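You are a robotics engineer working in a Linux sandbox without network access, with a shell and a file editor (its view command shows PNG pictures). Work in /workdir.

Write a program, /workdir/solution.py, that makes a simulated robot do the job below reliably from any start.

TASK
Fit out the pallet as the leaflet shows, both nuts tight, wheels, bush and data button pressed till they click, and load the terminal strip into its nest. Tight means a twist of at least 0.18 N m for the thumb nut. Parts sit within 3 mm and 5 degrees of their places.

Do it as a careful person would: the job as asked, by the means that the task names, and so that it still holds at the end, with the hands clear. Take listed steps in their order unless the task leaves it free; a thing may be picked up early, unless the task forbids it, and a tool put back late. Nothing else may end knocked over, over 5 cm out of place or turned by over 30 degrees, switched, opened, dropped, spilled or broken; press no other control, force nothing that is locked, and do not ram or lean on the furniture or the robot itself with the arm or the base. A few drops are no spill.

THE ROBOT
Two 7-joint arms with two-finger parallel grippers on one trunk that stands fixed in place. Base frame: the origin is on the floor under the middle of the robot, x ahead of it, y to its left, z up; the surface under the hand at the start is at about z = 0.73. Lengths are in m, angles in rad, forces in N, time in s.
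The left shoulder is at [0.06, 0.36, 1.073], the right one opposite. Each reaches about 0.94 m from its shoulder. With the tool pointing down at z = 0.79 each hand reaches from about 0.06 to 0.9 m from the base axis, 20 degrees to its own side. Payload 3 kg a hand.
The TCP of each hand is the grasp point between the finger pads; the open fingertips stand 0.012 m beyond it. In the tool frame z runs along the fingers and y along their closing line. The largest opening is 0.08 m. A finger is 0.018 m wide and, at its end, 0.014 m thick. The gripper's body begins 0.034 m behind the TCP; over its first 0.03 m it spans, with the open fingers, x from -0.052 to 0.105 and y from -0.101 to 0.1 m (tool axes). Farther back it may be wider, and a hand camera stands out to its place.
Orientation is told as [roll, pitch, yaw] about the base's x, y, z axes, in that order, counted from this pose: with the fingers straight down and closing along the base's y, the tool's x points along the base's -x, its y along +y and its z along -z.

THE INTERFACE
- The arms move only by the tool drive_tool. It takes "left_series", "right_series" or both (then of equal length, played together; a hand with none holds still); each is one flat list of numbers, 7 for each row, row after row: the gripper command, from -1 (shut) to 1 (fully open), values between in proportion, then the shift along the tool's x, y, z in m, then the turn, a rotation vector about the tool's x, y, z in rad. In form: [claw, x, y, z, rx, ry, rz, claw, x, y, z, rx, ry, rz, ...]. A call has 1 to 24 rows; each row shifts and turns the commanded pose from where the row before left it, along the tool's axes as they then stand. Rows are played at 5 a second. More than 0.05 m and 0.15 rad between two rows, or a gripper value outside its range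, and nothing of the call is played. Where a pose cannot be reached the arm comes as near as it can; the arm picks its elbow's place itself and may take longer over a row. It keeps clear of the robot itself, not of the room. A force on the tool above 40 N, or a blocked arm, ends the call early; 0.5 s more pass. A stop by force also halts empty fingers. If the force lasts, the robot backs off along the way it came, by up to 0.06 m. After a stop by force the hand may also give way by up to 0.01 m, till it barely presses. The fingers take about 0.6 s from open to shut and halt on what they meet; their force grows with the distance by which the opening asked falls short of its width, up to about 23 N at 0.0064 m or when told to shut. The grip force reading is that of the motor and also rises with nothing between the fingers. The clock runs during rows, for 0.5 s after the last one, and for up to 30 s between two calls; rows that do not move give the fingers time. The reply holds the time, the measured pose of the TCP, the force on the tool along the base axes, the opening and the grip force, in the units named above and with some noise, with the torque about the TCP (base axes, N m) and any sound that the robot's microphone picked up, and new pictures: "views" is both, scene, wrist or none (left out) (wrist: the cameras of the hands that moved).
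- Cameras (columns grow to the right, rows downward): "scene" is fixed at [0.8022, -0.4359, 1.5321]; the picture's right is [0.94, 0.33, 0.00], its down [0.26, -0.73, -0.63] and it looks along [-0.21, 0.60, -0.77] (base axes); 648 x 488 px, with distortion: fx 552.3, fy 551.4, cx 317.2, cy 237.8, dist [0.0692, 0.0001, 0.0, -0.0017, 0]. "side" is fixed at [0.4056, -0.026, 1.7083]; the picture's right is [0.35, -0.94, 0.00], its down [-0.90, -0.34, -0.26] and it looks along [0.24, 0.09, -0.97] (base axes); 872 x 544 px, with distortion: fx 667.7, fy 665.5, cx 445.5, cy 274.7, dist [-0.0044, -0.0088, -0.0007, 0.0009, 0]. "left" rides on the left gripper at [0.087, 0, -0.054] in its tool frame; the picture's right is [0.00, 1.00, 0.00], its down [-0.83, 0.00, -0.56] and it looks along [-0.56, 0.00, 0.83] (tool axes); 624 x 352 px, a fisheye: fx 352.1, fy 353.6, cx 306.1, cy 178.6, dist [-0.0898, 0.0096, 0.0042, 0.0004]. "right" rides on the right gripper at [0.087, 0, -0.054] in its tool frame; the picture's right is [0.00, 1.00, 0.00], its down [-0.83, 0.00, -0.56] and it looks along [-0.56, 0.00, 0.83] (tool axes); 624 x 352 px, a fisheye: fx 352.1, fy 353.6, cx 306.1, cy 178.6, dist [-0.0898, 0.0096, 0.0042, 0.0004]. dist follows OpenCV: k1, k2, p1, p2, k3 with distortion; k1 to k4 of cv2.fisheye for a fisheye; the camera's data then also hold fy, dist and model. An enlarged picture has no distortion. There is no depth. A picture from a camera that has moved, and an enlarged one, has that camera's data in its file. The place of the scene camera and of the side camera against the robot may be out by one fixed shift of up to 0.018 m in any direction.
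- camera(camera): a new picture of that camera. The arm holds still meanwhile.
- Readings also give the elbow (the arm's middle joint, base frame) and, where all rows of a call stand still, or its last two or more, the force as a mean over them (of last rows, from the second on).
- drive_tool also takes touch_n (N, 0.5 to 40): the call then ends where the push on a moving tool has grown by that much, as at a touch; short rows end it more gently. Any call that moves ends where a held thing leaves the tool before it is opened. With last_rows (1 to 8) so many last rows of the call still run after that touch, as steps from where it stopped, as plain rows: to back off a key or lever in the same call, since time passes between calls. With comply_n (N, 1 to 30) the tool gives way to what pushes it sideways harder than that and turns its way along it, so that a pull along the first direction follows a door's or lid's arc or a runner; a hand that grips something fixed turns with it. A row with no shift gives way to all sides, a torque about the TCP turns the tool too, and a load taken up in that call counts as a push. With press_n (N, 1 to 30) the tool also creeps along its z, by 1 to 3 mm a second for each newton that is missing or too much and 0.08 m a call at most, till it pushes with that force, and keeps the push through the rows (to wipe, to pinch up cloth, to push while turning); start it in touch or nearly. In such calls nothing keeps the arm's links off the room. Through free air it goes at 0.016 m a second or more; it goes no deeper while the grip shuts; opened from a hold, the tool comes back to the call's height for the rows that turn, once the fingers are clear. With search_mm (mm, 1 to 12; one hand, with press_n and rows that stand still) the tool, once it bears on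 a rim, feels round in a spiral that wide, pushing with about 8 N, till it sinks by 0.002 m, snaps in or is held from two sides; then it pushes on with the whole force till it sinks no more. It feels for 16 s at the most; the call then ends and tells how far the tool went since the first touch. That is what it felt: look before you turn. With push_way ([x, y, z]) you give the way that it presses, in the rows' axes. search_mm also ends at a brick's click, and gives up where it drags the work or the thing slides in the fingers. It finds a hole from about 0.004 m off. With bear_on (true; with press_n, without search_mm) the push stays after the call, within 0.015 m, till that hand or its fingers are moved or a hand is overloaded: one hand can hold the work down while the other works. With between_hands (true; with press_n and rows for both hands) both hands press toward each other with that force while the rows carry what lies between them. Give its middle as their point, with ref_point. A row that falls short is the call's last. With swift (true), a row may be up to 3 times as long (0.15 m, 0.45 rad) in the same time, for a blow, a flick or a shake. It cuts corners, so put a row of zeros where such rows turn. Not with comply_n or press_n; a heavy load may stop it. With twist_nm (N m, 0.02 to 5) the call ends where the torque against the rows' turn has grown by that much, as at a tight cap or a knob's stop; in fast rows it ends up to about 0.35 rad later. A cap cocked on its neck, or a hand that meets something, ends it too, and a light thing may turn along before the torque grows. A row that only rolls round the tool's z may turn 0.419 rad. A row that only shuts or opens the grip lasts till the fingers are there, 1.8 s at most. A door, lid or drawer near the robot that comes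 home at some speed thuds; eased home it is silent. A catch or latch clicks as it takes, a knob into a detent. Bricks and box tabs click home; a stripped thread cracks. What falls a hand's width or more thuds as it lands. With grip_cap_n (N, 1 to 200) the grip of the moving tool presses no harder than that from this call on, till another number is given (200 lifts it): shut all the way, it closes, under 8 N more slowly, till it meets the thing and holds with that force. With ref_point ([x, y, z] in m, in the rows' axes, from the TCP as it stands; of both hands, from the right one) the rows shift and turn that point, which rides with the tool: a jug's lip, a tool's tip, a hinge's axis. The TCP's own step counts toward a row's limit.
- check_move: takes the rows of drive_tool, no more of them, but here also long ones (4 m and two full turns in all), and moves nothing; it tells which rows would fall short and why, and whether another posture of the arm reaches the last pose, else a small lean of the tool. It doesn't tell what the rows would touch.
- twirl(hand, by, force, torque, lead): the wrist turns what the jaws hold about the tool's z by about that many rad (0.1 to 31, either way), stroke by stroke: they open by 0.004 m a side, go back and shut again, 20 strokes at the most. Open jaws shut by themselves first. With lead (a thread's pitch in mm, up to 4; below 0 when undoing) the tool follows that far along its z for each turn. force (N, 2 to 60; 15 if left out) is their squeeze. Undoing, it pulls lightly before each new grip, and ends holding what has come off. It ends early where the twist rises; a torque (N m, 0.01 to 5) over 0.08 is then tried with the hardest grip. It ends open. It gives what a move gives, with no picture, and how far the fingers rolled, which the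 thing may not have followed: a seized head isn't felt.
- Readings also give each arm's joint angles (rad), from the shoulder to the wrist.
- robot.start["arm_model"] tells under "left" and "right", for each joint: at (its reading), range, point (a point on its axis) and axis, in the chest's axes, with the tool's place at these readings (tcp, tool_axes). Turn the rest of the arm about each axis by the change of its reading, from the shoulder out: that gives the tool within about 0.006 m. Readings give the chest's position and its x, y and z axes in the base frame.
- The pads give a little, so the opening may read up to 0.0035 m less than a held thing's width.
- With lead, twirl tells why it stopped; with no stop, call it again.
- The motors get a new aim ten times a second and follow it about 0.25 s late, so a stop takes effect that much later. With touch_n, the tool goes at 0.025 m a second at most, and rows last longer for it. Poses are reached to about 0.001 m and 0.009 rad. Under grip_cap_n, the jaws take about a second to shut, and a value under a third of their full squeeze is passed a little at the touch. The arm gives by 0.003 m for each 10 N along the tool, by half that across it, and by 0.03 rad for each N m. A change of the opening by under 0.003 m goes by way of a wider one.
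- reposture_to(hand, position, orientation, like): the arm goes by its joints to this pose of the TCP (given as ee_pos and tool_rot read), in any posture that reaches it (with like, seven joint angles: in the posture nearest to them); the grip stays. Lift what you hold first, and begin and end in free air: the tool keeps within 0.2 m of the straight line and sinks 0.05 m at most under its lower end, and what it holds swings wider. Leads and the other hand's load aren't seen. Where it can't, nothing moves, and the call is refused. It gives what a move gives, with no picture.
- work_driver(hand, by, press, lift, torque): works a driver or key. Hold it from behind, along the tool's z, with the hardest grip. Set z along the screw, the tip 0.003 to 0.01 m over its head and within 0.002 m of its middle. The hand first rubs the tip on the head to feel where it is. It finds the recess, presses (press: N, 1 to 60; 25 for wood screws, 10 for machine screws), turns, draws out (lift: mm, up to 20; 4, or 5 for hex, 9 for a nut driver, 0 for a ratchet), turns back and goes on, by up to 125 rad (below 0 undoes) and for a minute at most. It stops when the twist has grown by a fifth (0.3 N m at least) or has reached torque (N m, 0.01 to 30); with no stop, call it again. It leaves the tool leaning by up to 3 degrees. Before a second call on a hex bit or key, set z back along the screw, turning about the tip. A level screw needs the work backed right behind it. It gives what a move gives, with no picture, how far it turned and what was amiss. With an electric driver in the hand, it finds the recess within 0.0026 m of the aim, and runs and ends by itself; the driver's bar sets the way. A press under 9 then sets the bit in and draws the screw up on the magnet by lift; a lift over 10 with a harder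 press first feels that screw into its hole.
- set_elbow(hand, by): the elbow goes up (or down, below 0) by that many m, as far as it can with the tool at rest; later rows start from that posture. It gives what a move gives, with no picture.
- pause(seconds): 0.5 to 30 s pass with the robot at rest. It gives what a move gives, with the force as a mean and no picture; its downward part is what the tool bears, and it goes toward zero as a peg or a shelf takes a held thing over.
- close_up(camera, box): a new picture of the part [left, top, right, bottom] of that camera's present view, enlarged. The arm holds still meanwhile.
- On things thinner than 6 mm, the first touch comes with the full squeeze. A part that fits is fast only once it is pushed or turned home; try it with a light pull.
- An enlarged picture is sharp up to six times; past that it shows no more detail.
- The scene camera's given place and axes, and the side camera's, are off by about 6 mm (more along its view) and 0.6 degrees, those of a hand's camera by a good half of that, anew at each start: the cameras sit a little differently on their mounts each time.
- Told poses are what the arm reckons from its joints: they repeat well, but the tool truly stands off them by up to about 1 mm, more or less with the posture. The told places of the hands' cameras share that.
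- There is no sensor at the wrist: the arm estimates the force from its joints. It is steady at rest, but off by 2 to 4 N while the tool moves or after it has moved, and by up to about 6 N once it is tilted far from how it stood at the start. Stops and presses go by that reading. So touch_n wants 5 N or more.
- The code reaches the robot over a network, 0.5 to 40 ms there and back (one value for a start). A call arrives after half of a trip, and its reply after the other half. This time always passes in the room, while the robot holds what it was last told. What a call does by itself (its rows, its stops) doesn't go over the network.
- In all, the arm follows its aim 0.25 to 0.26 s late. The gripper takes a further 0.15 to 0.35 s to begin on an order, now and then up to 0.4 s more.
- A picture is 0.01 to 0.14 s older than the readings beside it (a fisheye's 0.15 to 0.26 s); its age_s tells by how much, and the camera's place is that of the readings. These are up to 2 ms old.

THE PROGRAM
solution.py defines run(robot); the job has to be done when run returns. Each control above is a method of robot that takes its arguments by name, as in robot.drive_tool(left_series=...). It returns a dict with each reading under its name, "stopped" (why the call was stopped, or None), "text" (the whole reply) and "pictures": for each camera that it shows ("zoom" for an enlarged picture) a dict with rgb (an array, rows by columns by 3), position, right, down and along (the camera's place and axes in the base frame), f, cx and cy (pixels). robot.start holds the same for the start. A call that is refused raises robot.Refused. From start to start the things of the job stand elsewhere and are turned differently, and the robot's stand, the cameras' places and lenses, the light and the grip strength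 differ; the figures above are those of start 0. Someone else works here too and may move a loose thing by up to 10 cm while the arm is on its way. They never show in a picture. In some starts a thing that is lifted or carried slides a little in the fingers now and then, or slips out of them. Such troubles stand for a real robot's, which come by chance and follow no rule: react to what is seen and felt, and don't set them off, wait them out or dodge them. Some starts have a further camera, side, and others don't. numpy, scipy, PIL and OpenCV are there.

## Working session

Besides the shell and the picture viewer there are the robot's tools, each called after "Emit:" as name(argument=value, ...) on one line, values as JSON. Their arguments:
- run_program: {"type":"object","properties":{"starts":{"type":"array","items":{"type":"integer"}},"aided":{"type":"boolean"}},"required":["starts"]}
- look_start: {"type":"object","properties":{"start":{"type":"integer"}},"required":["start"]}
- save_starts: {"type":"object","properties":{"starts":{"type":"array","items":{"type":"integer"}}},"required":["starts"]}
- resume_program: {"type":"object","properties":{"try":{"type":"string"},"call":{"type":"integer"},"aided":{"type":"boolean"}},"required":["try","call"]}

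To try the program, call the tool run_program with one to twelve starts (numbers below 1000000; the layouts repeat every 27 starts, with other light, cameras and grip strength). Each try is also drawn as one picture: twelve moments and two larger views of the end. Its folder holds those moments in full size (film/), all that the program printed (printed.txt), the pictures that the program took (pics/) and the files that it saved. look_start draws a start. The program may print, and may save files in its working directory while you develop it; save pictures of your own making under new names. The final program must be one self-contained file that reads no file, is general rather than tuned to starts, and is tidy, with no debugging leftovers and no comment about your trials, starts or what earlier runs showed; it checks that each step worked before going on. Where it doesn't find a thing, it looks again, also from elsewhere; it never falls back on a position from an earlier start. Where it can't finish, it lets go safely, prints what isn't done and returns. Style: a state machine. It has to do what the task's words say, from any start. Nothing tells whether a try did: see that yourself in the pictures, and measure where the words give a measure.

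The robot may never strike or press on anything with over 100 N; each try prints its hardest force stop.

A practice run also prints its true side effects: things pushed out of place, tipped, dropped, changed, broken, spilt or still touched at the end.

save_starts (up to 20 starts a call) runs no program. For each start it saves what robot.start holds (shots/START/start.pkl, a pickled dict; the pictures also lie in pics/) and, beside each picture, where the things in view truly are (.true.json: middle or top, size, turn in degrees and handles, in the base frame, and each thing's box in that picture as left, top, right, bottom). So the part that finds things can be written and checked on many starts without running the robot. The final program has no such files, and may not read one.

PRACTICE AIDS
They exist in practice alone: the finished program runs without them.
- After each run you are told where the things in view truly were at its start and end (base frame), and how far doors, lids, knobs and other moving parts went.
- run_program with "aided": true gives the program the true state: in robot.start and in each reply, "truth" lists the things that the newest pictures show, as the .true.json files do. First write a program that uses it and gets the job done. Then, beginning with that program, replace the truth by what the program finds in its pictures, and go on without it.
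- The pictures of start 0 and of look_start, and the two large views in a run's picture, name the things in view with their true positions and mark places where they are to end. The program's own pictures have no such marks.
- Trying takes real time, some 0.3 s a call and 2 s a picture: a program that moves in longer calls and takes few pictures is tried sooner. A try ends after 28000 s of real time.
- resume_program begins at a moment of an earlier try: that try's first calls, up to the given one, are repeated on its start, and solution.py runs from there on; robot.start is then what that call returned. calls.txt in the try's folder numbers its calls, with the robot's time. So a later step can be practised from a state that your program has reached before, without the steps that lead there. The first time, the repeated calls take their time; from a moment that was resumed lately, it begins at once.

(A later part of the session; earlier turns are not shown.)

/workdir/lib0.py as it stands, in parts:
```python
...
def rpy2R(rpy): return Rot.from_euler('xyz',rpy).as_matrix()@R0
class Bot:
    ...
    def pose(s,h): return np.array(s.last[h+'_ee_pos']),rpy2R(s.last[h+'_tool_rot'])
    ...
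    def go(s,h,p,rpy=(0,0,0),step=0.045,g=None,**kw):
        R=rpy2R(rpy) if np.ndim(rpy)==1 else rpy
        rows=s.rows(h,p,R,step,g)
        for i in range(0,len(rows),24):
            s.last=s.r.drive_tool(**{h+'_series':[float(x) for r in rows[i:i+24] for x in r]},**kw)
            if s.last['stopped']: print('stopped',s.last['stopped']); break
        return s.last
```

View /workdir/runs/004_start0/pics/003_left.png

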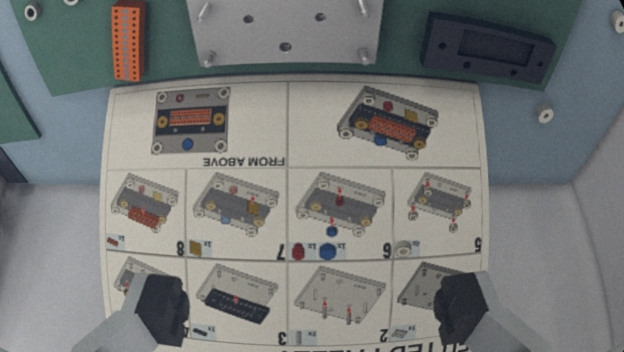

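View /workdir/runs/004_start0/pics/004_zoom.png

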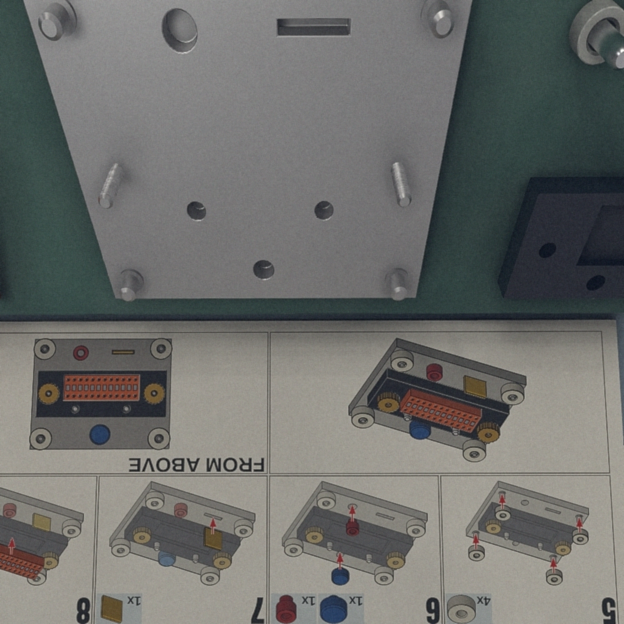

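View /workdir/runs/004_start0/pics/005_zoom.png

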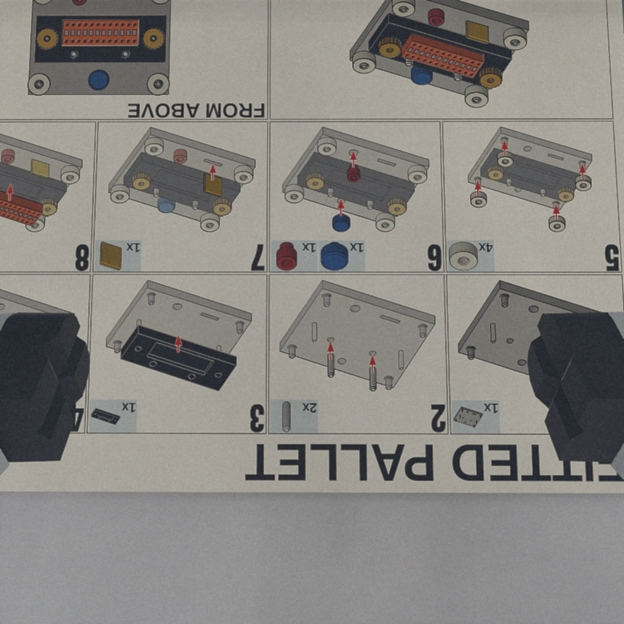

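View /workdir/runs/004_start0/pics/012_left.png

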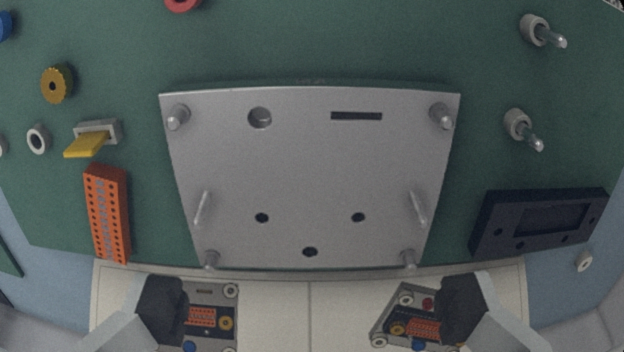

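View /workdir/runs/004_start0/pics/013_zoom.png

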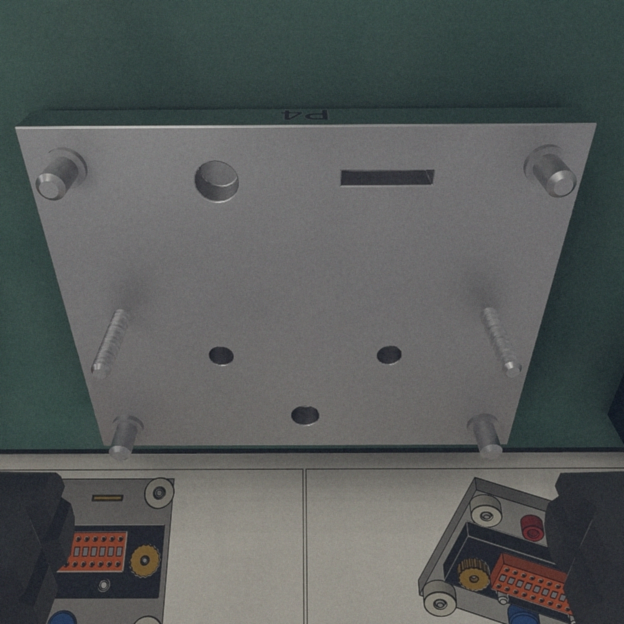

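View /workdir/runs/004_start0/film.png

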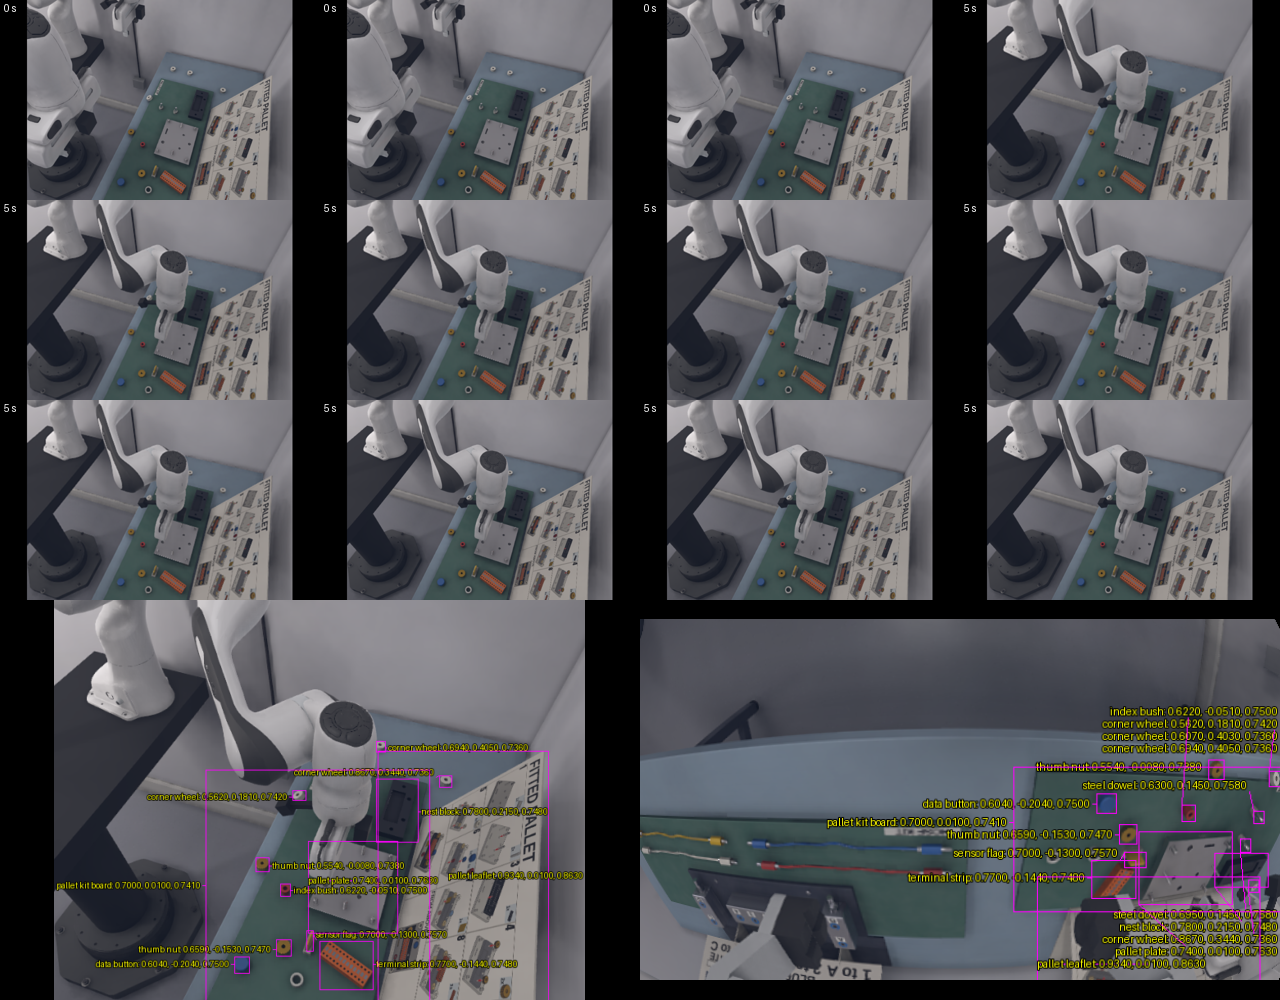

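```bash
cd /workdir; cat >> lib0.py <<'E'

CAM_P=np.array([0.087,0,-0.054])
def fish_project(pic,P):
    d=np.atleast_2d(P)-pic['position']
    x,y,z=d@pic['right'],d@pic['down'],d@pic['along']
    r=np.hypot(x,y); th=np.arctan2(r,z); k=pic['dist']
    td=th*(1+k[0]*th**2+k[1]*th**4+k[2]*th**6+k[3]*th**8)
    s=td/np.maximum(r,1e-9)
    return np.c_[pic['cx']+pic['f']*x*s,pic['cy']+pic['fy']*y*s]
def wrist_cam(b,h):
    p0=b.r.start['pictures'][h]; t0=np.array(b.r.start[h+'_ee_pos']); Ra=rpy2R(b.r.start[h+'_tool_rot'])
    t,R=b.pose(h); M=R@Ra.T
    c=dict(p0); c['position']=t+M@(p0['position']-t0)
    for k in ('right','down','along'): c[k]=M@p0[k]
    return c
def zoom(b,h,P,rad):
    c=wrist_cam(b,h); P=np.array(P,float)
    uv=fish_project(c,P)[0]; s=rad/np.linalg.norm(P-c['position'])*c['f']
    box=[max(0,uv[0]-s),max(0,uv[1]-s),min(624,uv[0]+s),min(352,uv[1]+s)]
    r=b.r.close_up(camera=h,box=[int(round(x)) for x in box]); z=r['pictures']['zoom']
    print('zoom',P,np.round(box),r['text'],z['f'],z['cx'],z['cy'],z['rgb'].shape)
    return z
E
cat > solution.py <<'E'
import sys; sys.path.insert(0,'/workdir')
from lib0 import *
def run(robot):
    b=Bot(robot)
    b.go('right',[0.45,-0.4,1.05])
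    r=b.go('left',[0.70,0.01,1.08],(0,-0.15,0))
    r=robot.camera(camera='left')
    for x,z in [(0.87,0.79),(0.925,0.855),(0.97,0.92)]:
        for y in (0.10,-0.08):
            zoom(b,'left',[x,y,z],0.085)
    # side-ish views of the parts
    for h,P in [('left',[0.695,0.145,0.758]),('left',[0.78,0.215,0.748]),('left',[0.694,0.405,0.736]),('left',[0.562,0.181,0.742]),('left',[0.622,-0.051,0.75]),('left',[0.554,-0.008,0.738]),('left',[0.604,-0.204,0.75]),('left',[0.7,-0.13,0.757]),('left',[0.77,-0.144,0.748]),('left',[0.7,-0.22,0.75])]:
        P=np.array(P)
        b.go(h,[P[0]-0.04,P[1],0.84],(0,0,0))
        zoom(b,h,P,0.09 if P[0]>0.76 else 0.03)
        if P[1]==-0.008: b.go('right',[0.35,-0.55,1.05])
E
```

```text
(no output)
```

Emit:
run_program(starts=[0])

```text
start 0: the program ran to its end; ended at 20 s after 30 calls; force stops 0; side effects: none; picture: runs/005_start0/film.png
truly, at the start (base frame, m): steel dowel middle [0.63, 0.145, 0.758], turned -90.0 degrees; steel dowel middle [0.695, 0.145, 0.758], turned -90.0 degrees; nest block middle [0.78, 0.215, 0.748], turned -90.0 degrees; sensor flag middle [0.7, -0.13, 0.757], turned -90.0 degrees; terminal strip middle [0.77, -0.144, 0.748], turned -17.0 degrees; corner wheel middle [0.867, 0.344, 0.736], turned 55.0 degrees; corner wheel middle [0.694, 0.405, 0.736], turned -44.0 degrees; corner wheel middle [0.607, 0.403, 0.736], turned 102.0 degrees; corner wheel middle [0.562, 0.181, 0.742], turned 148.0 degrees; thumb nut middle [0.659, -0.153, 0.747], turned 78.0 degrees; thumb nut middle [0.554, -0.008, 0.738], turned 100.0 degrees; index bush middle [0.622, -0.051, 0.75], turned 171.0 degrees; data button middle [0.604, -0.204, 0.75], turned 3.0 degrees; blue hose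 plug middle [0.682, -0.424, 0.747], turned -112.0 degrees; red hose plug middle [0.727, -0.424, 0.747], turned -112.0 degrees; pallet kit board middle [0.7, 0.01, 0.741], turned -90.0 degrees
truly, at the end (base frame, m): steel dowel middle [0.63, 0.145, 0.758], turned -90.0 degrees; steel dowel middle [0.695, 0.145, 0.758], turned -90.0 degrees; nest block middle [0.78, 0.215, 0.748], turned -90.0 degrees; sensor flag middle [0.7, -0.13, 0.757], turned -90.0 degrees; terminal strip middle [0.77, -0.144, 0.748], turned -17.0 degrees; corner wheel middle [0.867, 0.344, 0.736], turned 55.0 degrees; corner wheel middle [0.694, 0.405, 0.736], turned -44.0 degrees; corner wheel middle [0.607, 0.403, 0.736], turned 102.0 degrees; corner wheel middle [0.562, 0.181, 0.742], turned 148.0 degrees; thumb nut middle [0.659, -0.153, 0.747], turned 78.0 degrees; thumb nut middle [0.554, -0.008, 0.738], turned 100.0 degrees; index bush middle [0.622, -0.051, 0.75], turned 171.0 degrees; data button middle [0.604, -0.204, 0.75], turned 3.0 degrees; pallet plate middle [0.74, 0.01, 0.763], turned -90.0 degrees; pallet kit board middle [0.7, 0.01, 0.741], turned -90.0 degrees; pallet leaflet middle [0.934, 0.01, 0.863], turned -90.0 degrees
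zoom [0.87 0.1  0.79] [311.  87. 450. 225.] 4.01 times; it has an f, cx and cy of its own 1413.6 -19.7 415.1 (624, 624, 3)
zoom [ 0.87 -0.08  0.79] [164.  86. 302. 225.] 4.05 times; it has an f, cx and cy of its own 1426.6 640.4 418.0 (624, 624, 3)
zoom [0.925 0.1   0.855] [311. 156. 452. 297.] 3.85 times; it has an f, cx and cy of its own 1357.3 -19.0 99.3 (624, 624, 3)
zoom [ 0.925 -0.08   0.855] [161. 155. 302. 296.] 3.87 times; it has an f, cx and cy of its own 1361.3 639.6 103.2 (624, 624, 3)
zoom [0.97 0.1  0.92] [311. 221. 452. 352.] 3.58 times; it has an f, cx and cy of its own 1261.7 -17.7 -143.6 (624, 624, 3)
zoom [ 0.97 -0.08  0.92] [160. 220. 301. 352.] 3.58 times; it has an f, cx and cy of its own 1261.7 642.4 -142.2 (624, 624, 3)
zoom [0.695 0.145 0.758] [246. 170. 360. 285.] 5.19 times; it has an f, cx and cy of its own 1825.7 329.4 44.7 (624, 624, 3)
zoom [0.78  0.215 0.748] [144.  58. 471. 352.] 1.52 times; it has an f, cx and cy of its own 533.5 308.5 253.7 (624, 624, 3)
zoom [0.694 0.405 0.736] [254. 153. 358. 257.] 5.82 times; it has an f, cx and cy of its own 2048.0 312.7 152.6 (624, 624, 3)
zoom [0.562 0.181 0.742] [252. 161. 359. 268.] 5.62 times; it has an f, cx and cy of its own 1978.3 315.3 101.9 (624, 624, 3)
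zoom [ 0.622 -0.051  0.75 ] [252. 169. 362. 279.] 5.42 times; it has an f, cx and cy of its own 1908.0 306.7 54.0 (624, 624, 3)
zoom [ 0.554 -0.008  0.738] [251. 155. 357. 260.] 5.70 times; it has an f, cx and cy of its own 2006.7 324.4 140.6 (624, 624, 3)
zoom [ 0.604 -0.204  0.75 ] [252. 168. 362. 278.] 5.42 times; it has an f, cx and cy of its own 1908.0 306.7 60.0 (624, 624, 3)
zoom [ 0.7   -0.13   0.757] [250. 176. 364. 289.] 5.19 times; it has an f, cx and cy of its own 1825.7 306.5 17.8 (624, 624, 3)
zoom [ 0.77  -0.144  0.748] [148. 117. 440. 352.] 1.74 times; it has an f, cx and cy of its own 611.8 342.8 183.9 (624, 624, 3)
zoom [ 0.7  -0.22  0.75] [108. 121. 220. 232.] 4.29 times; it has an f, cx and cy of its own 1511.6 1003.4 322.6 (624, 624, 3)
```

```bash
cd /workdir; cat > mos.py <<'E'
import sys
from PIL import Image, ImageDraw
# usage: mos.py out cols size rot files...
out,cols,size,rot=sys.argv[1],int(sys.argv[2]),int(sys.argv[3]),int(sys.argv[4]); fs=sys.argv[5:]
ims=[Image.open(f).convert('RGB') for f in fs]
ims=[i.rotate(rot) if rot else i for i in ims]
ims=[i.resize((size,int(i.size[1]*size/i.size[0]))) for i in ims]
H=max(i.size[1] for i in ims)
W=Image.new('RGB',(cols*size,((len(fs)+cols-1)//cols)*H))
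for k,(i,f) in enumerate(zip(ims,fs)):
    ImageDraw.Draw(i).text((3,3),'/'.join(f.split('/')[-3:]).replace('pics/',''),fill=(255,255,0))
    W.paste(i,((k%cols)*size,(k//cols)*H))
W.save(out)
E
Z=($(ls runs/005_start0/pics/*zoom.png)); python3 mos.py v/a.png 2 624 180 ${Z[4]} ${Z[5]} ${Z[2]} ${Z[3]} ${Z[0]} ${Z[1]}; python3 mos.py v/b.png 3 624 180 ${Z[@]:6:9}
```

```text
(no output)
```

View /workdir/v/a.png

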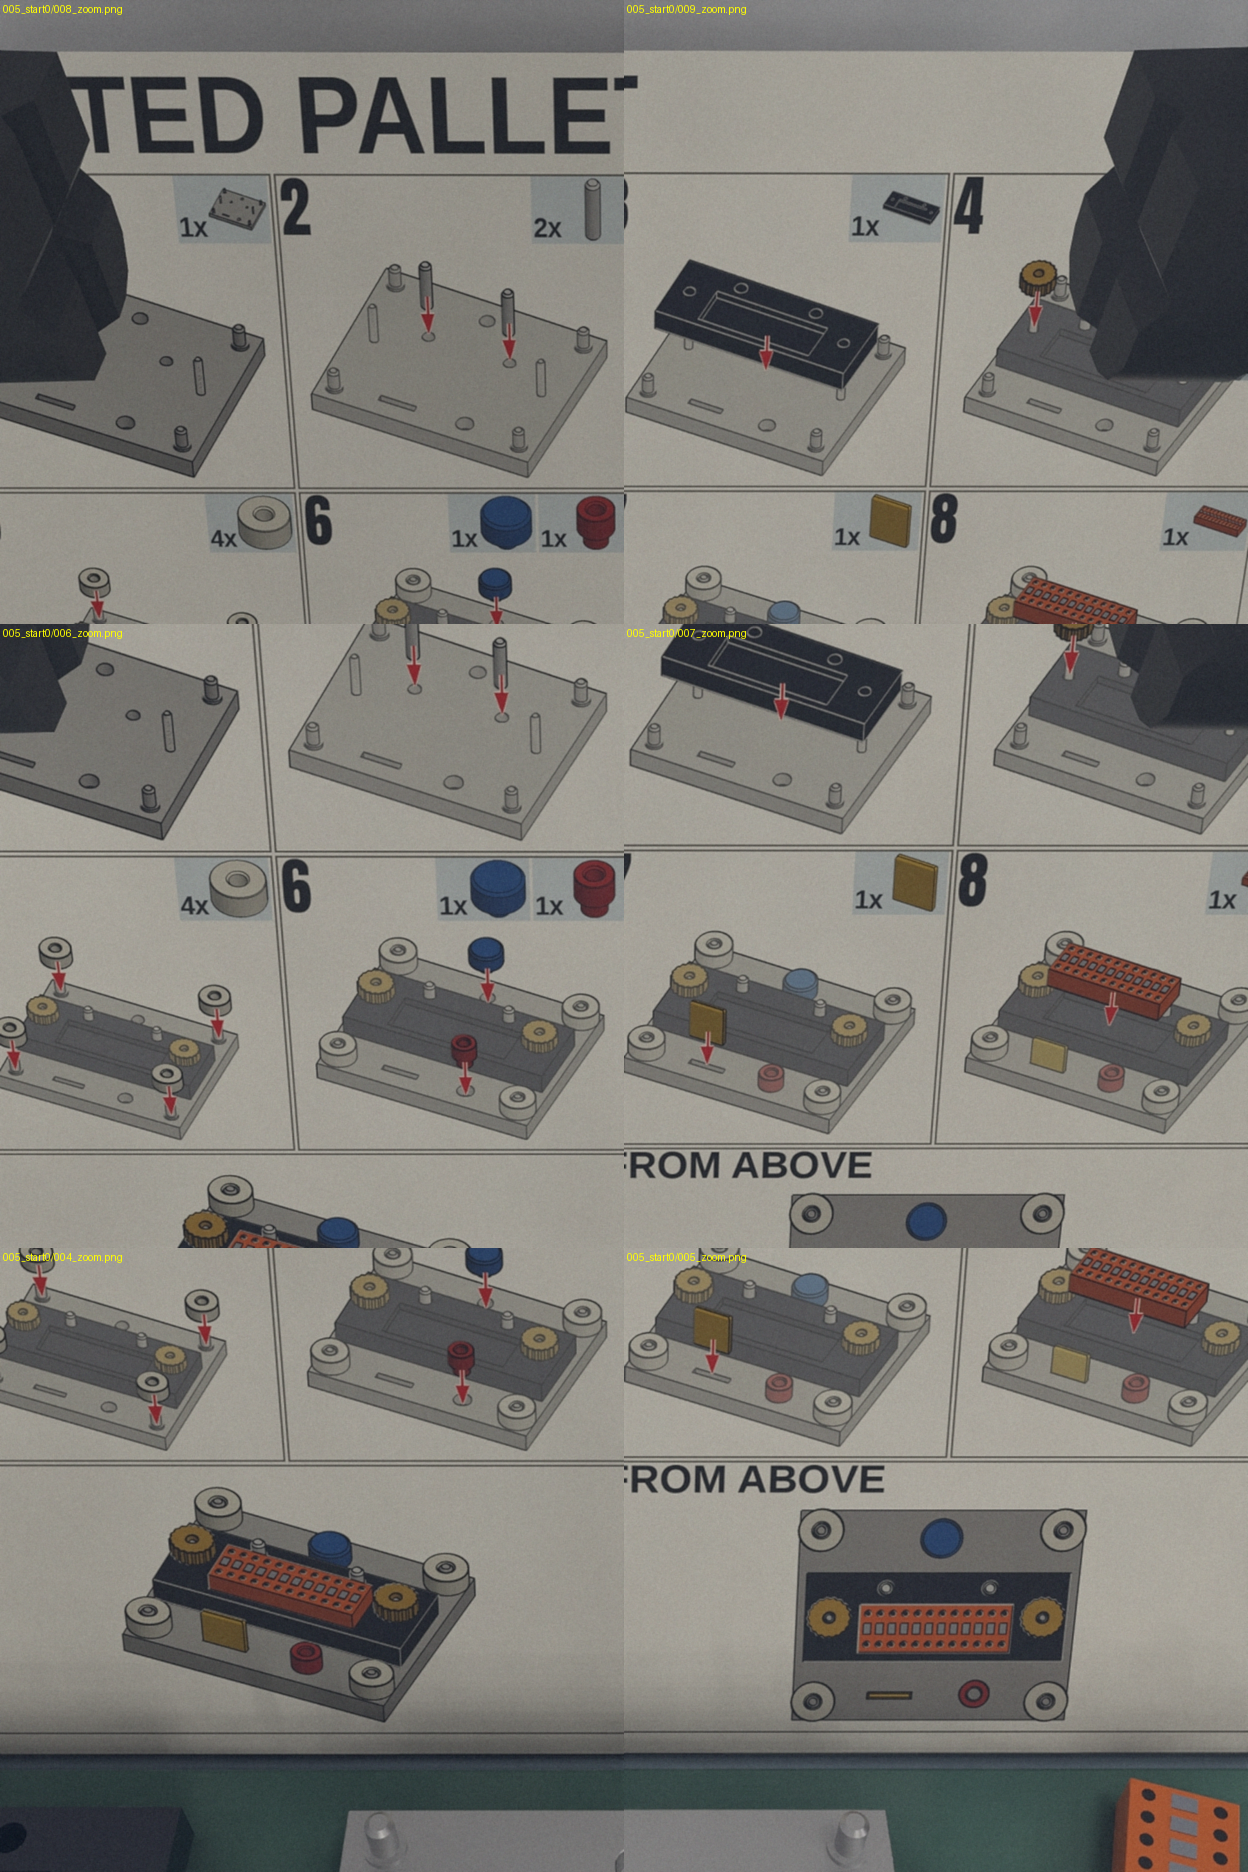

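View /workdir/v/b.png

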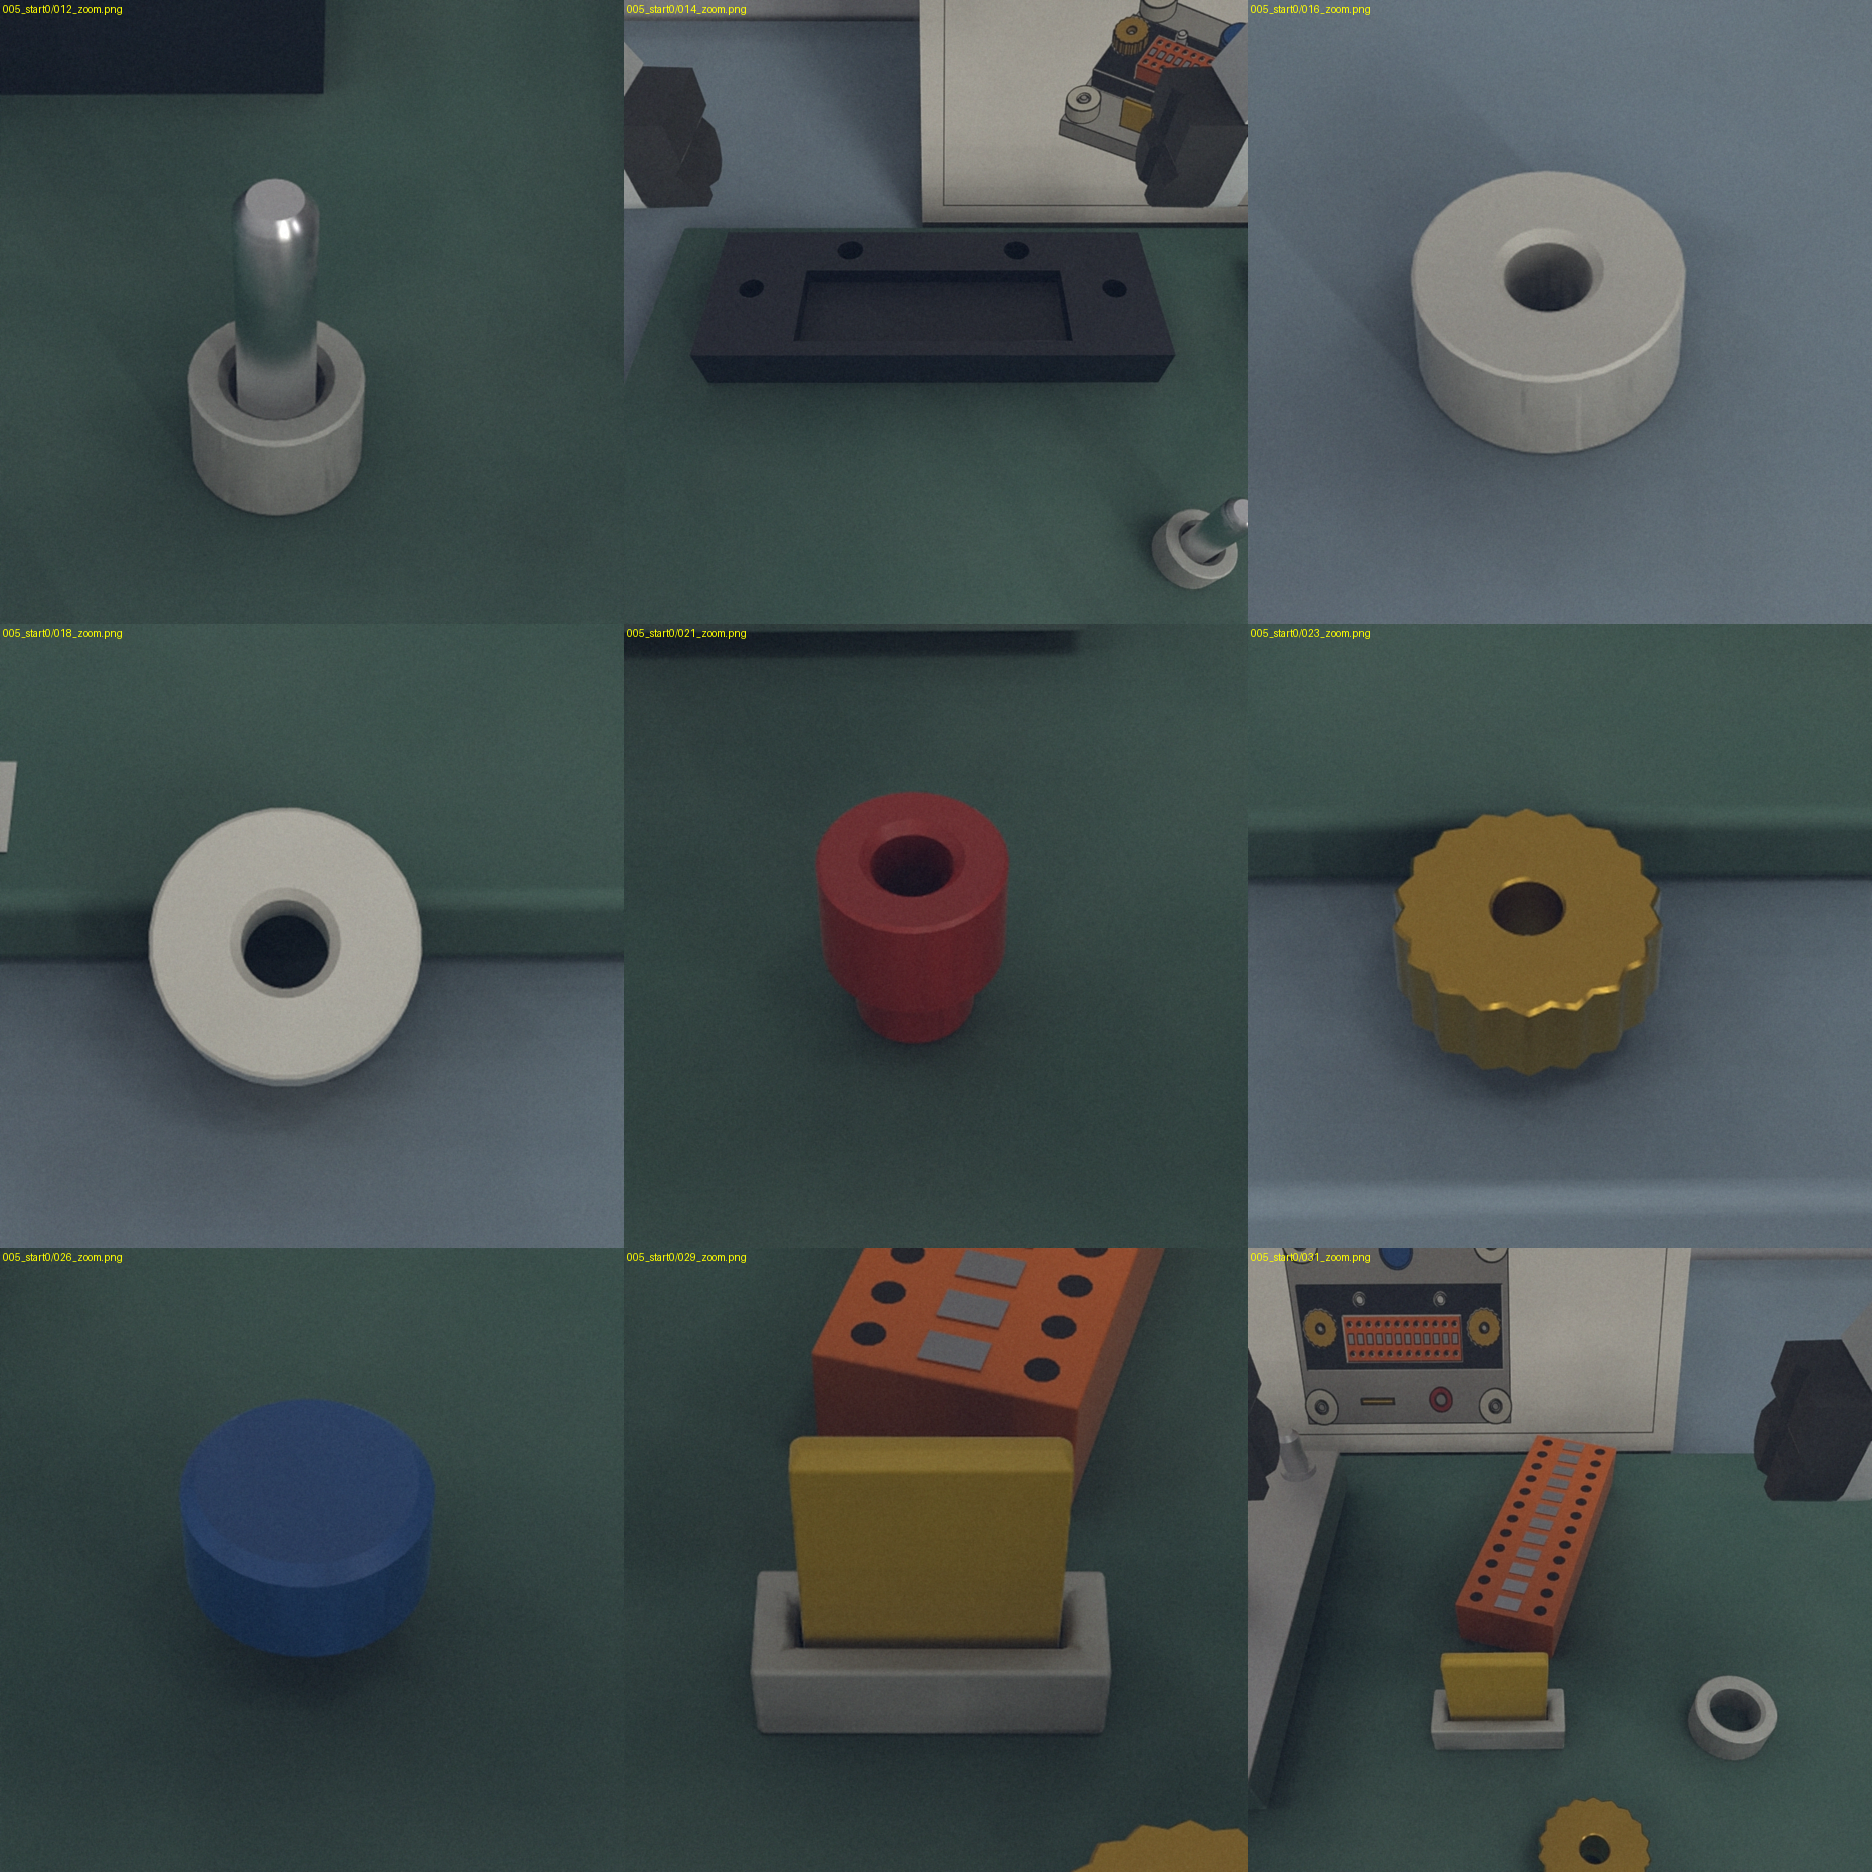

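```bash
cd /workdir; grep -h -o '{"name": "pallet plate"[^}]*}' shots/*/pics/*.json | head -2;  grep -h -o '{"name": "pallet leaflet"[^}]*}' shots/*/pics/*.json | head -2; cat shots/*/pics/*.true.json | grep -o '"name": "[^"]*"' | sort | uniq -c
cat > solution.py <<'E'
import sys; sys.path.insert(0,'/workdir')
from lib0 import *
def show(r):
    for t in r.get('truth',[]):
        if 'pallet' in t['name']: print('   ',t)
def run(robot):
    print(type(robot.start.get('truth')), robot.start.get('truth'))
    b=Bot(robot)
    b.go('right',[0.45,-0.4,1.05])
    b.go('left',[0.6,0.2,0.95])
    for P in ([0.80,0.01,0.77],[0.79,0.08,0.77],[0.85,0.01,0.77],[0.89,0.01,0.77]):
        p,R=b.pose('left')
        r=robot.check_move(left_series=[1,*(R.T@(np.array(P)-p)),0,0,0]); print(P,r)
    # push pallet sideways from its left edge with shut fingers
    b.go('left',[0.72,0.11,0.80],g=-1)
    r=b.go('left',[0.72,0.115,0.757]); print(r['text'])
    r=b.go('left',[0.72,0.085,0.757],step=0.003,touch_n=20,views='both'); print(r['text']); show(r)
    r=b.go('left',[0.72,0.12,0.757])
    r=b.go('left',[0.72,0.12,0.86],g=1)
    # look at the left hand with the right camera
    b.go('left',[0.55,0.12,0.95],(0,0,0))
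    b.go('right',[0.55,-0.14,1.06],(0,0,np.pi/2))
    r=b.go('right',[0.55,-0.14,1.06],rpy2R([0,0,np.pi/2])@Rot.from_rotvec([0,-0.75,0]).as_matrix(),views='both'); print(r['text'])
    zoom(b,'right',[0.53,0.12,1.0],0.14)
E
```

```text
{"name": "pallet plate", "centre": [0.74, 0.01, 0.763], "size": [0.162, 0.132, 0.047], "yaw": -90.0, "tilt": 0, "foot_top_z": [0.74, 0.787], "box": [89, 200, 217, 287]}
{"name": "pallet plate", "centre": [0.74, 0.01, 0.763], "size": [0.162, 0.132, 0.047], "yaw": -90.0, "tilt": 0, "foot_top_z": [0.74, 0.787], "box": [448, 173, 548, 248]}
    144 "name": "blue hose plug"
    576 "name": "corner wheel"
    144 "name": "data button"
    144 "name": "index bush"
    144 "name": "nest block"
    120 "name": "pallet kit board"
     68 "name": "pallet plate"
     96 "name": "red hose plug"
    144 "name": "sensor flag"
    288 "name": "steel dowel"
    144 "name": "terminal strip"
    288 "name": "thumb nut"
```

Emit:
run_program(starts=[0], aided=true)

```text
start 0: the program ran to its end; ended at 17 s after 15 calls; force stops 0; side effects: none; picture: runs/006_start0/film.png
truly, at the start (base frame, m): steel dowel middle [0.63, 0.145, 0.758], turned -90.0 degrees; steel dowel middle [0.695, 0.145, 0.758], turned -90.0 degrees; nest block middle [0.78, 0.215, 0.748], turned -90.0 degrees; sensor flag middle [0.7, -0.13, 0.757], turned -90.0 degrees; terminal strip middle [0.77, -0.144, 0.748], turned -17.0 degrees; corner wheel middle [0.867, 0.344, 0.736], turned 55.0 degrees; corner wheel middle [0.694, 0.405, 0.736], turned -44.0 degrees; corner wheel middle [0.607, 0.403, 0.736], turned 102.0 degrees; corner wheel middle [0.562, 0.181, 0.742], turned 148.0 degrees; thumb nut middle [0.659, -0.153, 0.747], turned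 78.0 degrees; thumb nut middle [0.554, -0.008, 0.738], turned 100.0 degrees; index bush middle [0.622, -0.051, 0.75], turned 171.0 degrees; data button middle [0.604, -0.204, 0.75], turned 3.0 degrees; blue hose plug middle [0.682, -0.424, 0.747], turned -112.0 degrees; red hose plug middle [0.727, -0.424, 0.747], turned -112.0 degrees; pallet kit board middle [0.7, 0.01, 0.741], turned -90.0 degrees
truly, at the end (base frame, m): steel dowel middle [0.63, 0.144, 0.758], turned -90.0 degrees; steel dowel middle [0.695, 0.144, 0.758], turned -90.0 degrees; nest block middle [0.78, 0.214, 0.748], turned -90.0 degrees; sensor flag middle [0.7, -0.131, 0.757], turned -90.0 degrees; terminal strip middle [0.77, -0.145, 0.748], turned -17.0 degrees; corner wheel middle [0.867, 0.344, 0.736], turned 55.0 degrees; corner wheel middle [0.694, 0.405, 0.736], turned -44.0 degrees; corner wheel middle [0.607, 0.403, 0.736], turned 102.0 degrees; corner wheel middle [0.562, 0.181, 0.742], turned 147.0 degrees; thumb nut middle [0.659, -0.154, 0.747], turned 78.0 degrees; thumb nut middle [0.554, -0.008, 0.738], turned 100.0 degrees; index bush middle [0.622, -0.052, 0.75], turned 171.0 degrees; data button middle [0.604, -0.205, 0.75], turned 3.0 degrees; pallet kit board middle [0.7, 0.009, 0.741], turned -90.0 degrees; pallet plate middle [0.74, 0.008, 0.763], turned -90.0 degrees; pallet leaflet middle [0.934, 0.01, 0.863], turned -90.0 degrees
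], [-0.0003, -0.0001, 1.0]]
stopped stopped in row 9 (left hand): the force on the tool changed by as much as was asked; the commanded pose now lies on the row's line, as far along as the tool got
time_s: 8.2
left_ee_pos: [0.7199, 0.1032, 0.7553]
left_tool_rot: [0.003, 0.005, 0.0]
left_wrist_force: [-0.6, 0.4, 0.0]
left_ft_torque: [0.12, -0.17, 0.15]
left_opening: 0.0
left_finger_force: 18.2
left_joint angles: [0.269, 0.942, 0.124, 1.473, -0.152, 0.742, 0.454]
left_elbow: [0.3501, 0.27, 1.193]
right_ee_pos: [0.4499, -0.3994, 1.0501]
right_tool_rot: [0.0, 0.0, 0.0]
right_wrist_force: [-0.4, -0.8, 0.3]
right_ft_torque: [0.17, -0.06, 0.15]
right_opening: 0.08
right_finger_force: 0.1
right_joint angles: [0.017, -0.457, -0.113, 2.59, -0.059, 1.007, -0.052]
right_elbow: [-0.0059, -0.371, 1.3931]
left joints allow a turn about the tool's z of: [4.538, -2.094]
chest position: [-0.0001, 0.0, 1.073]
chest axes: [[1.0, -0.0001, 0.0], [0.0001, 1.0, -0.0001], [0.0, 0.0001, 1.0]]
stopped in row 9 (left hand): the force on the tool changed by as much as was asked; the commanded pose now lies on the row's line, as far along as the tool got
    {'name': 'pallet plate', 'centre': [0.74, 0.008, 0.763], 'size': [0.162, 0.132, 0.047], 'yaw': -90.0, 'tilt': 0, 'foot_top_z': [0.74, 0.787]}
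    {'name': 'pallet kit board', 'centre': [0.7, 0.009, 0.741], 'size': [0.62, 0.26, 0.022], 'yaw': -90.0, 'tilt': 0, 'foot_top_z': [0.73, 0.752]}
    {'name': 'pallet leaflet', 'centre': [0.934, 0.01, 0.863], 'size': [0.42, 0.193, 0.265], 'yaw': -90.0, 'tilt': 0, 'foot_top_z': [0.73, 0.995]}
time_s: 17.1
left_ee_pos: [0.5495, 0.1199, 0.9488]
left_tool_rot: [0.002, 0.002, 0.0]
left_wrist_force: [-1.3, 0.1, 1.1]
left_ft_torque: [0.05, -0.14, 0.03]
left_opening: 0.08
left_finger_force: 0.0
left_joint angles: [0.246, 0.157, 0.211, 2.213, -0.049, 0.777, 0.489]
left_elbow: [0.181, 0.3121, 1.373]
right_ee_pos: [0.5509, -0.1399, 1.0606]
right_tool_rot: [0.004, -0.754, 1.567]
right_wrist_force: [-0.2, 0.5, 0.9]
right_ft_torque: [-0.09, -0.09, -0.09]
right_opening: 0.08
right_finger_force: 0.0
right_joint angles: [0.365, -0.065, -0.124, 2.274, 0.929, 0.965, -1.895]
right_elbow: [0.121, -0.348, 1.3939]
right joints allow a turn about the tool's z of: [3.84, -1.745]
chest position: [-0.0001, -0.0002, 1.073]
chest axes: [[1.0, -0.0001, 0.0], [0.0001, 1.0, 0.0001], [0.0, -0.0001, 1.0]]
zoom [0.53 0.12 1.  ] [191.  81. 463. 352.] 1.88 times; it has an f, cx and cy of its own 662.5 255.9 213.4 (624, 624, 3)
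```

```bash
cd /workdir; grep -v '^left_\|^right_\|^chest' runs/006_start0/printed.txt | cut -c1-900; ls runs/006_start0/pics
```

```text
<class 'list'> [{'name': 'steel dowel', 'centre': [0.63, 0.145, 0.758], 'size': [0.008, 0.008, 0.036], 'yaw': -90.0, 'tilt': 0, 'foot_top_z': [0.74, 0.776]}, {'name': 'steel dowel', 'centre': [0.695, 0.145, 0.758], 'size': [0.008, 0.008, 0.036], 'yaw': -90.0, 'tilt': 0, 'foot_top_z': [0.74, 0.776]}, {'name': 'nest block', 'centre': [0.78, 0.215, 0.748], 'size': [0.152, 0.056, 0.016], 'yaw': -90.0, 'tilt': 0, 'foot_top_z': [0.74, 0.756]}, {'name': 'sensor flag', 'centre': [0.7, -0.13, 0.757], 'size': [0.026, 0.004, 0.034], 'yaw': -90.0, 'tilt': 0, 'foot_top_z': [0.74, 0.774]}, {'name': 'terminal strip', 'centre': [0.77, -0.144, 0.748], 'size': [0.088, 0.03, 0.017], 'yaw': -17.0, 'tilt': 0, 'foot_top_z': [0.74, 0.757]}, {'name': 'corner wheel', 'centre': [0.867, 0.344, 0.736], 'size': [0.026, 0.026, 0.012], 'yaw': 55.0, 'tilt': 0, 'foot_top_z': [0.73, 0.742]}, {'name': 'corner wheel', 'cen
[0.8, 0.01, 0.77] {'stopped': None, 'text': 'left hand would fall short: row 1 (row 1: the arm is stretched; short by 0.02 m and 0.0 rad; no clear posture reaches the last pose from here; it does with the tool turned by [0.0, -0.524, 0.0] rad about the base axes)', 'left hand would fall short': 'row 1 (row 1: the arm is stretched; short by 0.02 m and 0.0 rad; no clear posture reaches the last pose from here; it does with the tool turned by [0.0, -0.524, 0.0] rad about the base axes)', 'truth': [{'name': 'steel dowel', 'centre': [0.63, 0.145, 0.758], 'size': [0.008, 0.008, 0.036], 'yaw': -90.0, 'tilt': 0, 'foot_top_z': [0.74, 0.776]}, {'name': 'steel dowel', 'centre': [0.695, 0.145, 0.758], 'size': [0.008, 0.008, 0.036], 'yaw': -90.0, 'tilt': 0, 'foot_top_z':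 [0.74, 0.776]}, {'name': 'nest block', 'centre': [0.78, 0.215, 0.748], 'size': [0.152, 0.056, 0.016], 'yaw': -90.0, 'tilt': 0, 'foo
[0.79, 0.08, 0.77] {'stopped': None, 'text': 'every row is in reach', 'every row is in reach': '', 'truth': [{'name': 'steel dowel', 'centre': [0.63, 0.145, 0.758], 'size': [0.008, 0.008, 0.036], 'yaw': -90.0, 'tilt': 0, 'foot_top_z': [0.74, 0.776]}, {'name': 'steel dowel', 'centre': [0.695, 0.145, 0.758], 'size': [0.008, 0.008, 0.036], 'yaw': -90.0, 'tilt': 0, 'foot_top_z': [0.74, 0.776]}, {'name': 'nest block', 'centre': [0.78, 0.215, 0.748], 'size': [0.152, 0.056, 0.016], 'yaw': -90.0, 'tilt': 0, 'foot_top_z': [0.74, 0.756]}, {'name': 'sensor flag', 'centre': [0.7, -0.13, 0.757], 'size': [0.026, 0.004, 0.034], 'yaw': -90.0, 'tilt': 0, 'foot_top_z': [0.74, 0.774]}, {'name': 'terminal strip', 'centre': [0.77, -0.144, 0.748], 'size': [0.088, 0.03, 0.017], 'yaw': -17.0, 'tilt': 0, 'foot_top_z': [0.74, 0.757]}, {'name': 'corner wheel', 'centre': [0.867, 0.344, 0.736], 'size': [0.026, 0.026
[0.85, 0.01, 0.77] {'stopped': None, 'text': 'left hand would fall short: row 1 (row 1: the arm is stretched; short by 0.071 m and 0.0 rad; no clear posture reaches the last pose from here)', 'left hand would fall short': 'row 1 (row 1: the arm is stretched; short by 0.071 m and 0.0 rad; no clear posture reaches the last pose from here)', 'truth': [{'name': 'steel dowel', 'centre': [0.63, 0.145, 0.758], 'size': [0.008, 0.008, 0.036], 'yaw': -90.0, 'tilt': 0, 'foot_top_z': [0.74, 0.776]}, {'name': 'steel dowel', 'centre': [0.695, 0.145, 0.758], 'size': [0.008, 0.008, 0.036], 'yaw': -90.0, 'tilt': 0, 'foot_top_z': [0.74, 0.776]}, {'name': 'nest block', 'centre': [0.78, 0.215, 0.748], 'size': [0.152, 0.056, 0.016], 'yaw': -90.0, 'tilt': 0, 'foot_top_z': [0.74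, 0.756]}, {'name': 'sensor flag', 'centre': [0.7, -0.13, 0.757], 'size': [0.026, 0.004, 0.034], 'yaw': -90.0, 'tilt': 0, 'foot_top_z'
[0.89, 0.01, 0.77] {'stopped': None, 'text': 'left hand would fall short: row 1 (row 1: the arm is stretched; short by 0.109 m and 0.0 rad; no clear posture reaches the last pose from here)', 'left hand would fall short': 'row 1 (row 1: the arm is stretched; short by 0.109 m and 0.0 rad; no clear posture reaches the last pose from here)', 'truth': [{'name': 'steel dowel', 'centre': [0.63, 0.145, 0.758], 'size': [0.008, 0.008, 0.036], 'yaw': -90.0, 'tilt': 0, 'foot_top_z': [0.74, 0.776]}, {'name': 'steel dowel', 'centre': [0.695, 0.145, 0.758], 'size': [0.008, 0.008, 0.036], 'yaw': -90.0, 'tilt': 0, 'foot_top_z': [0.74, 0.776]}, {'name': 'nest block', 'centre': [0.78, 0.215, 0.748], 'size': [0.152, 0.056, 0.016], 'yaw': -90.0, 'tilt': 0, 'foot_top_z': [0.74, 0.756]}, {'name': 'sensor flag', 'centre': [0.7, -0.13, 0.757], 'size': [0.026, 0.004, 0.034], 'yaw': -90.0, 'tilt': 0, 'foot_top_z'
time_s: 6.0
left joints allow a turn about the tool's z of: [4.538, -2.094]
stopped stopped in row 9 (left hand): the force on the tool changed by as much as was asked; the commanded pose now lies on the row's line, as far along as the tool got
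time_s: 8.2
left joints allow a turn about the tool's z of: [4.538, -2.094]
stopped in row 9 (left hand): the force on the tool changed by as much as was asked; the commanded pose now lies on the row's line, as far along as the tool got
    {'name': 'pallet plate', 'centre': [0.74, 0.008, 0.763], 'size': [0.162, 0.132, 0.047], 'yaw': -90.0, 'tilt': 0, 'foot_top_z': [0.74, 0.787]}
    {'name': 'pallet kit board', 'centre': [0.7, 0.009, 0.741], 'size': [0.62, 0.26, 0.022], 'yaw': -90.0, 'tilt': 0, 'foot_top_z': [0.73, 0.752]}
    {'name': 'pallet leaflet', 'centre': [0.934, 0.01, 0.863], 'size': [0.42, 0.193, 0.265], 'yaw': -90.0, 'tilt': 0, 'foot_top_z': [0.73, 0.995]}
time_s: 17.1
right joints allow a turn about the tool's z of: [3.84, -1.745]
zoom [0.53 0.12 1.  ] [191.  81. 463. 352.] 1.88 times; it has an f, cx and cy of its own 662.5 255.9 213.4 (624, 624, 3)
000_left.json
000_left.png
000_right.json
000_right.png
000_scene.json
000_scene.png
000_side.json
000_side.png
010_left.json
010_left.png
010_scene.json
010_scene.png
016_right.json
016_right.png
016_scene.json
016_scene.png
017_zoom.json
017_zoom.png
```

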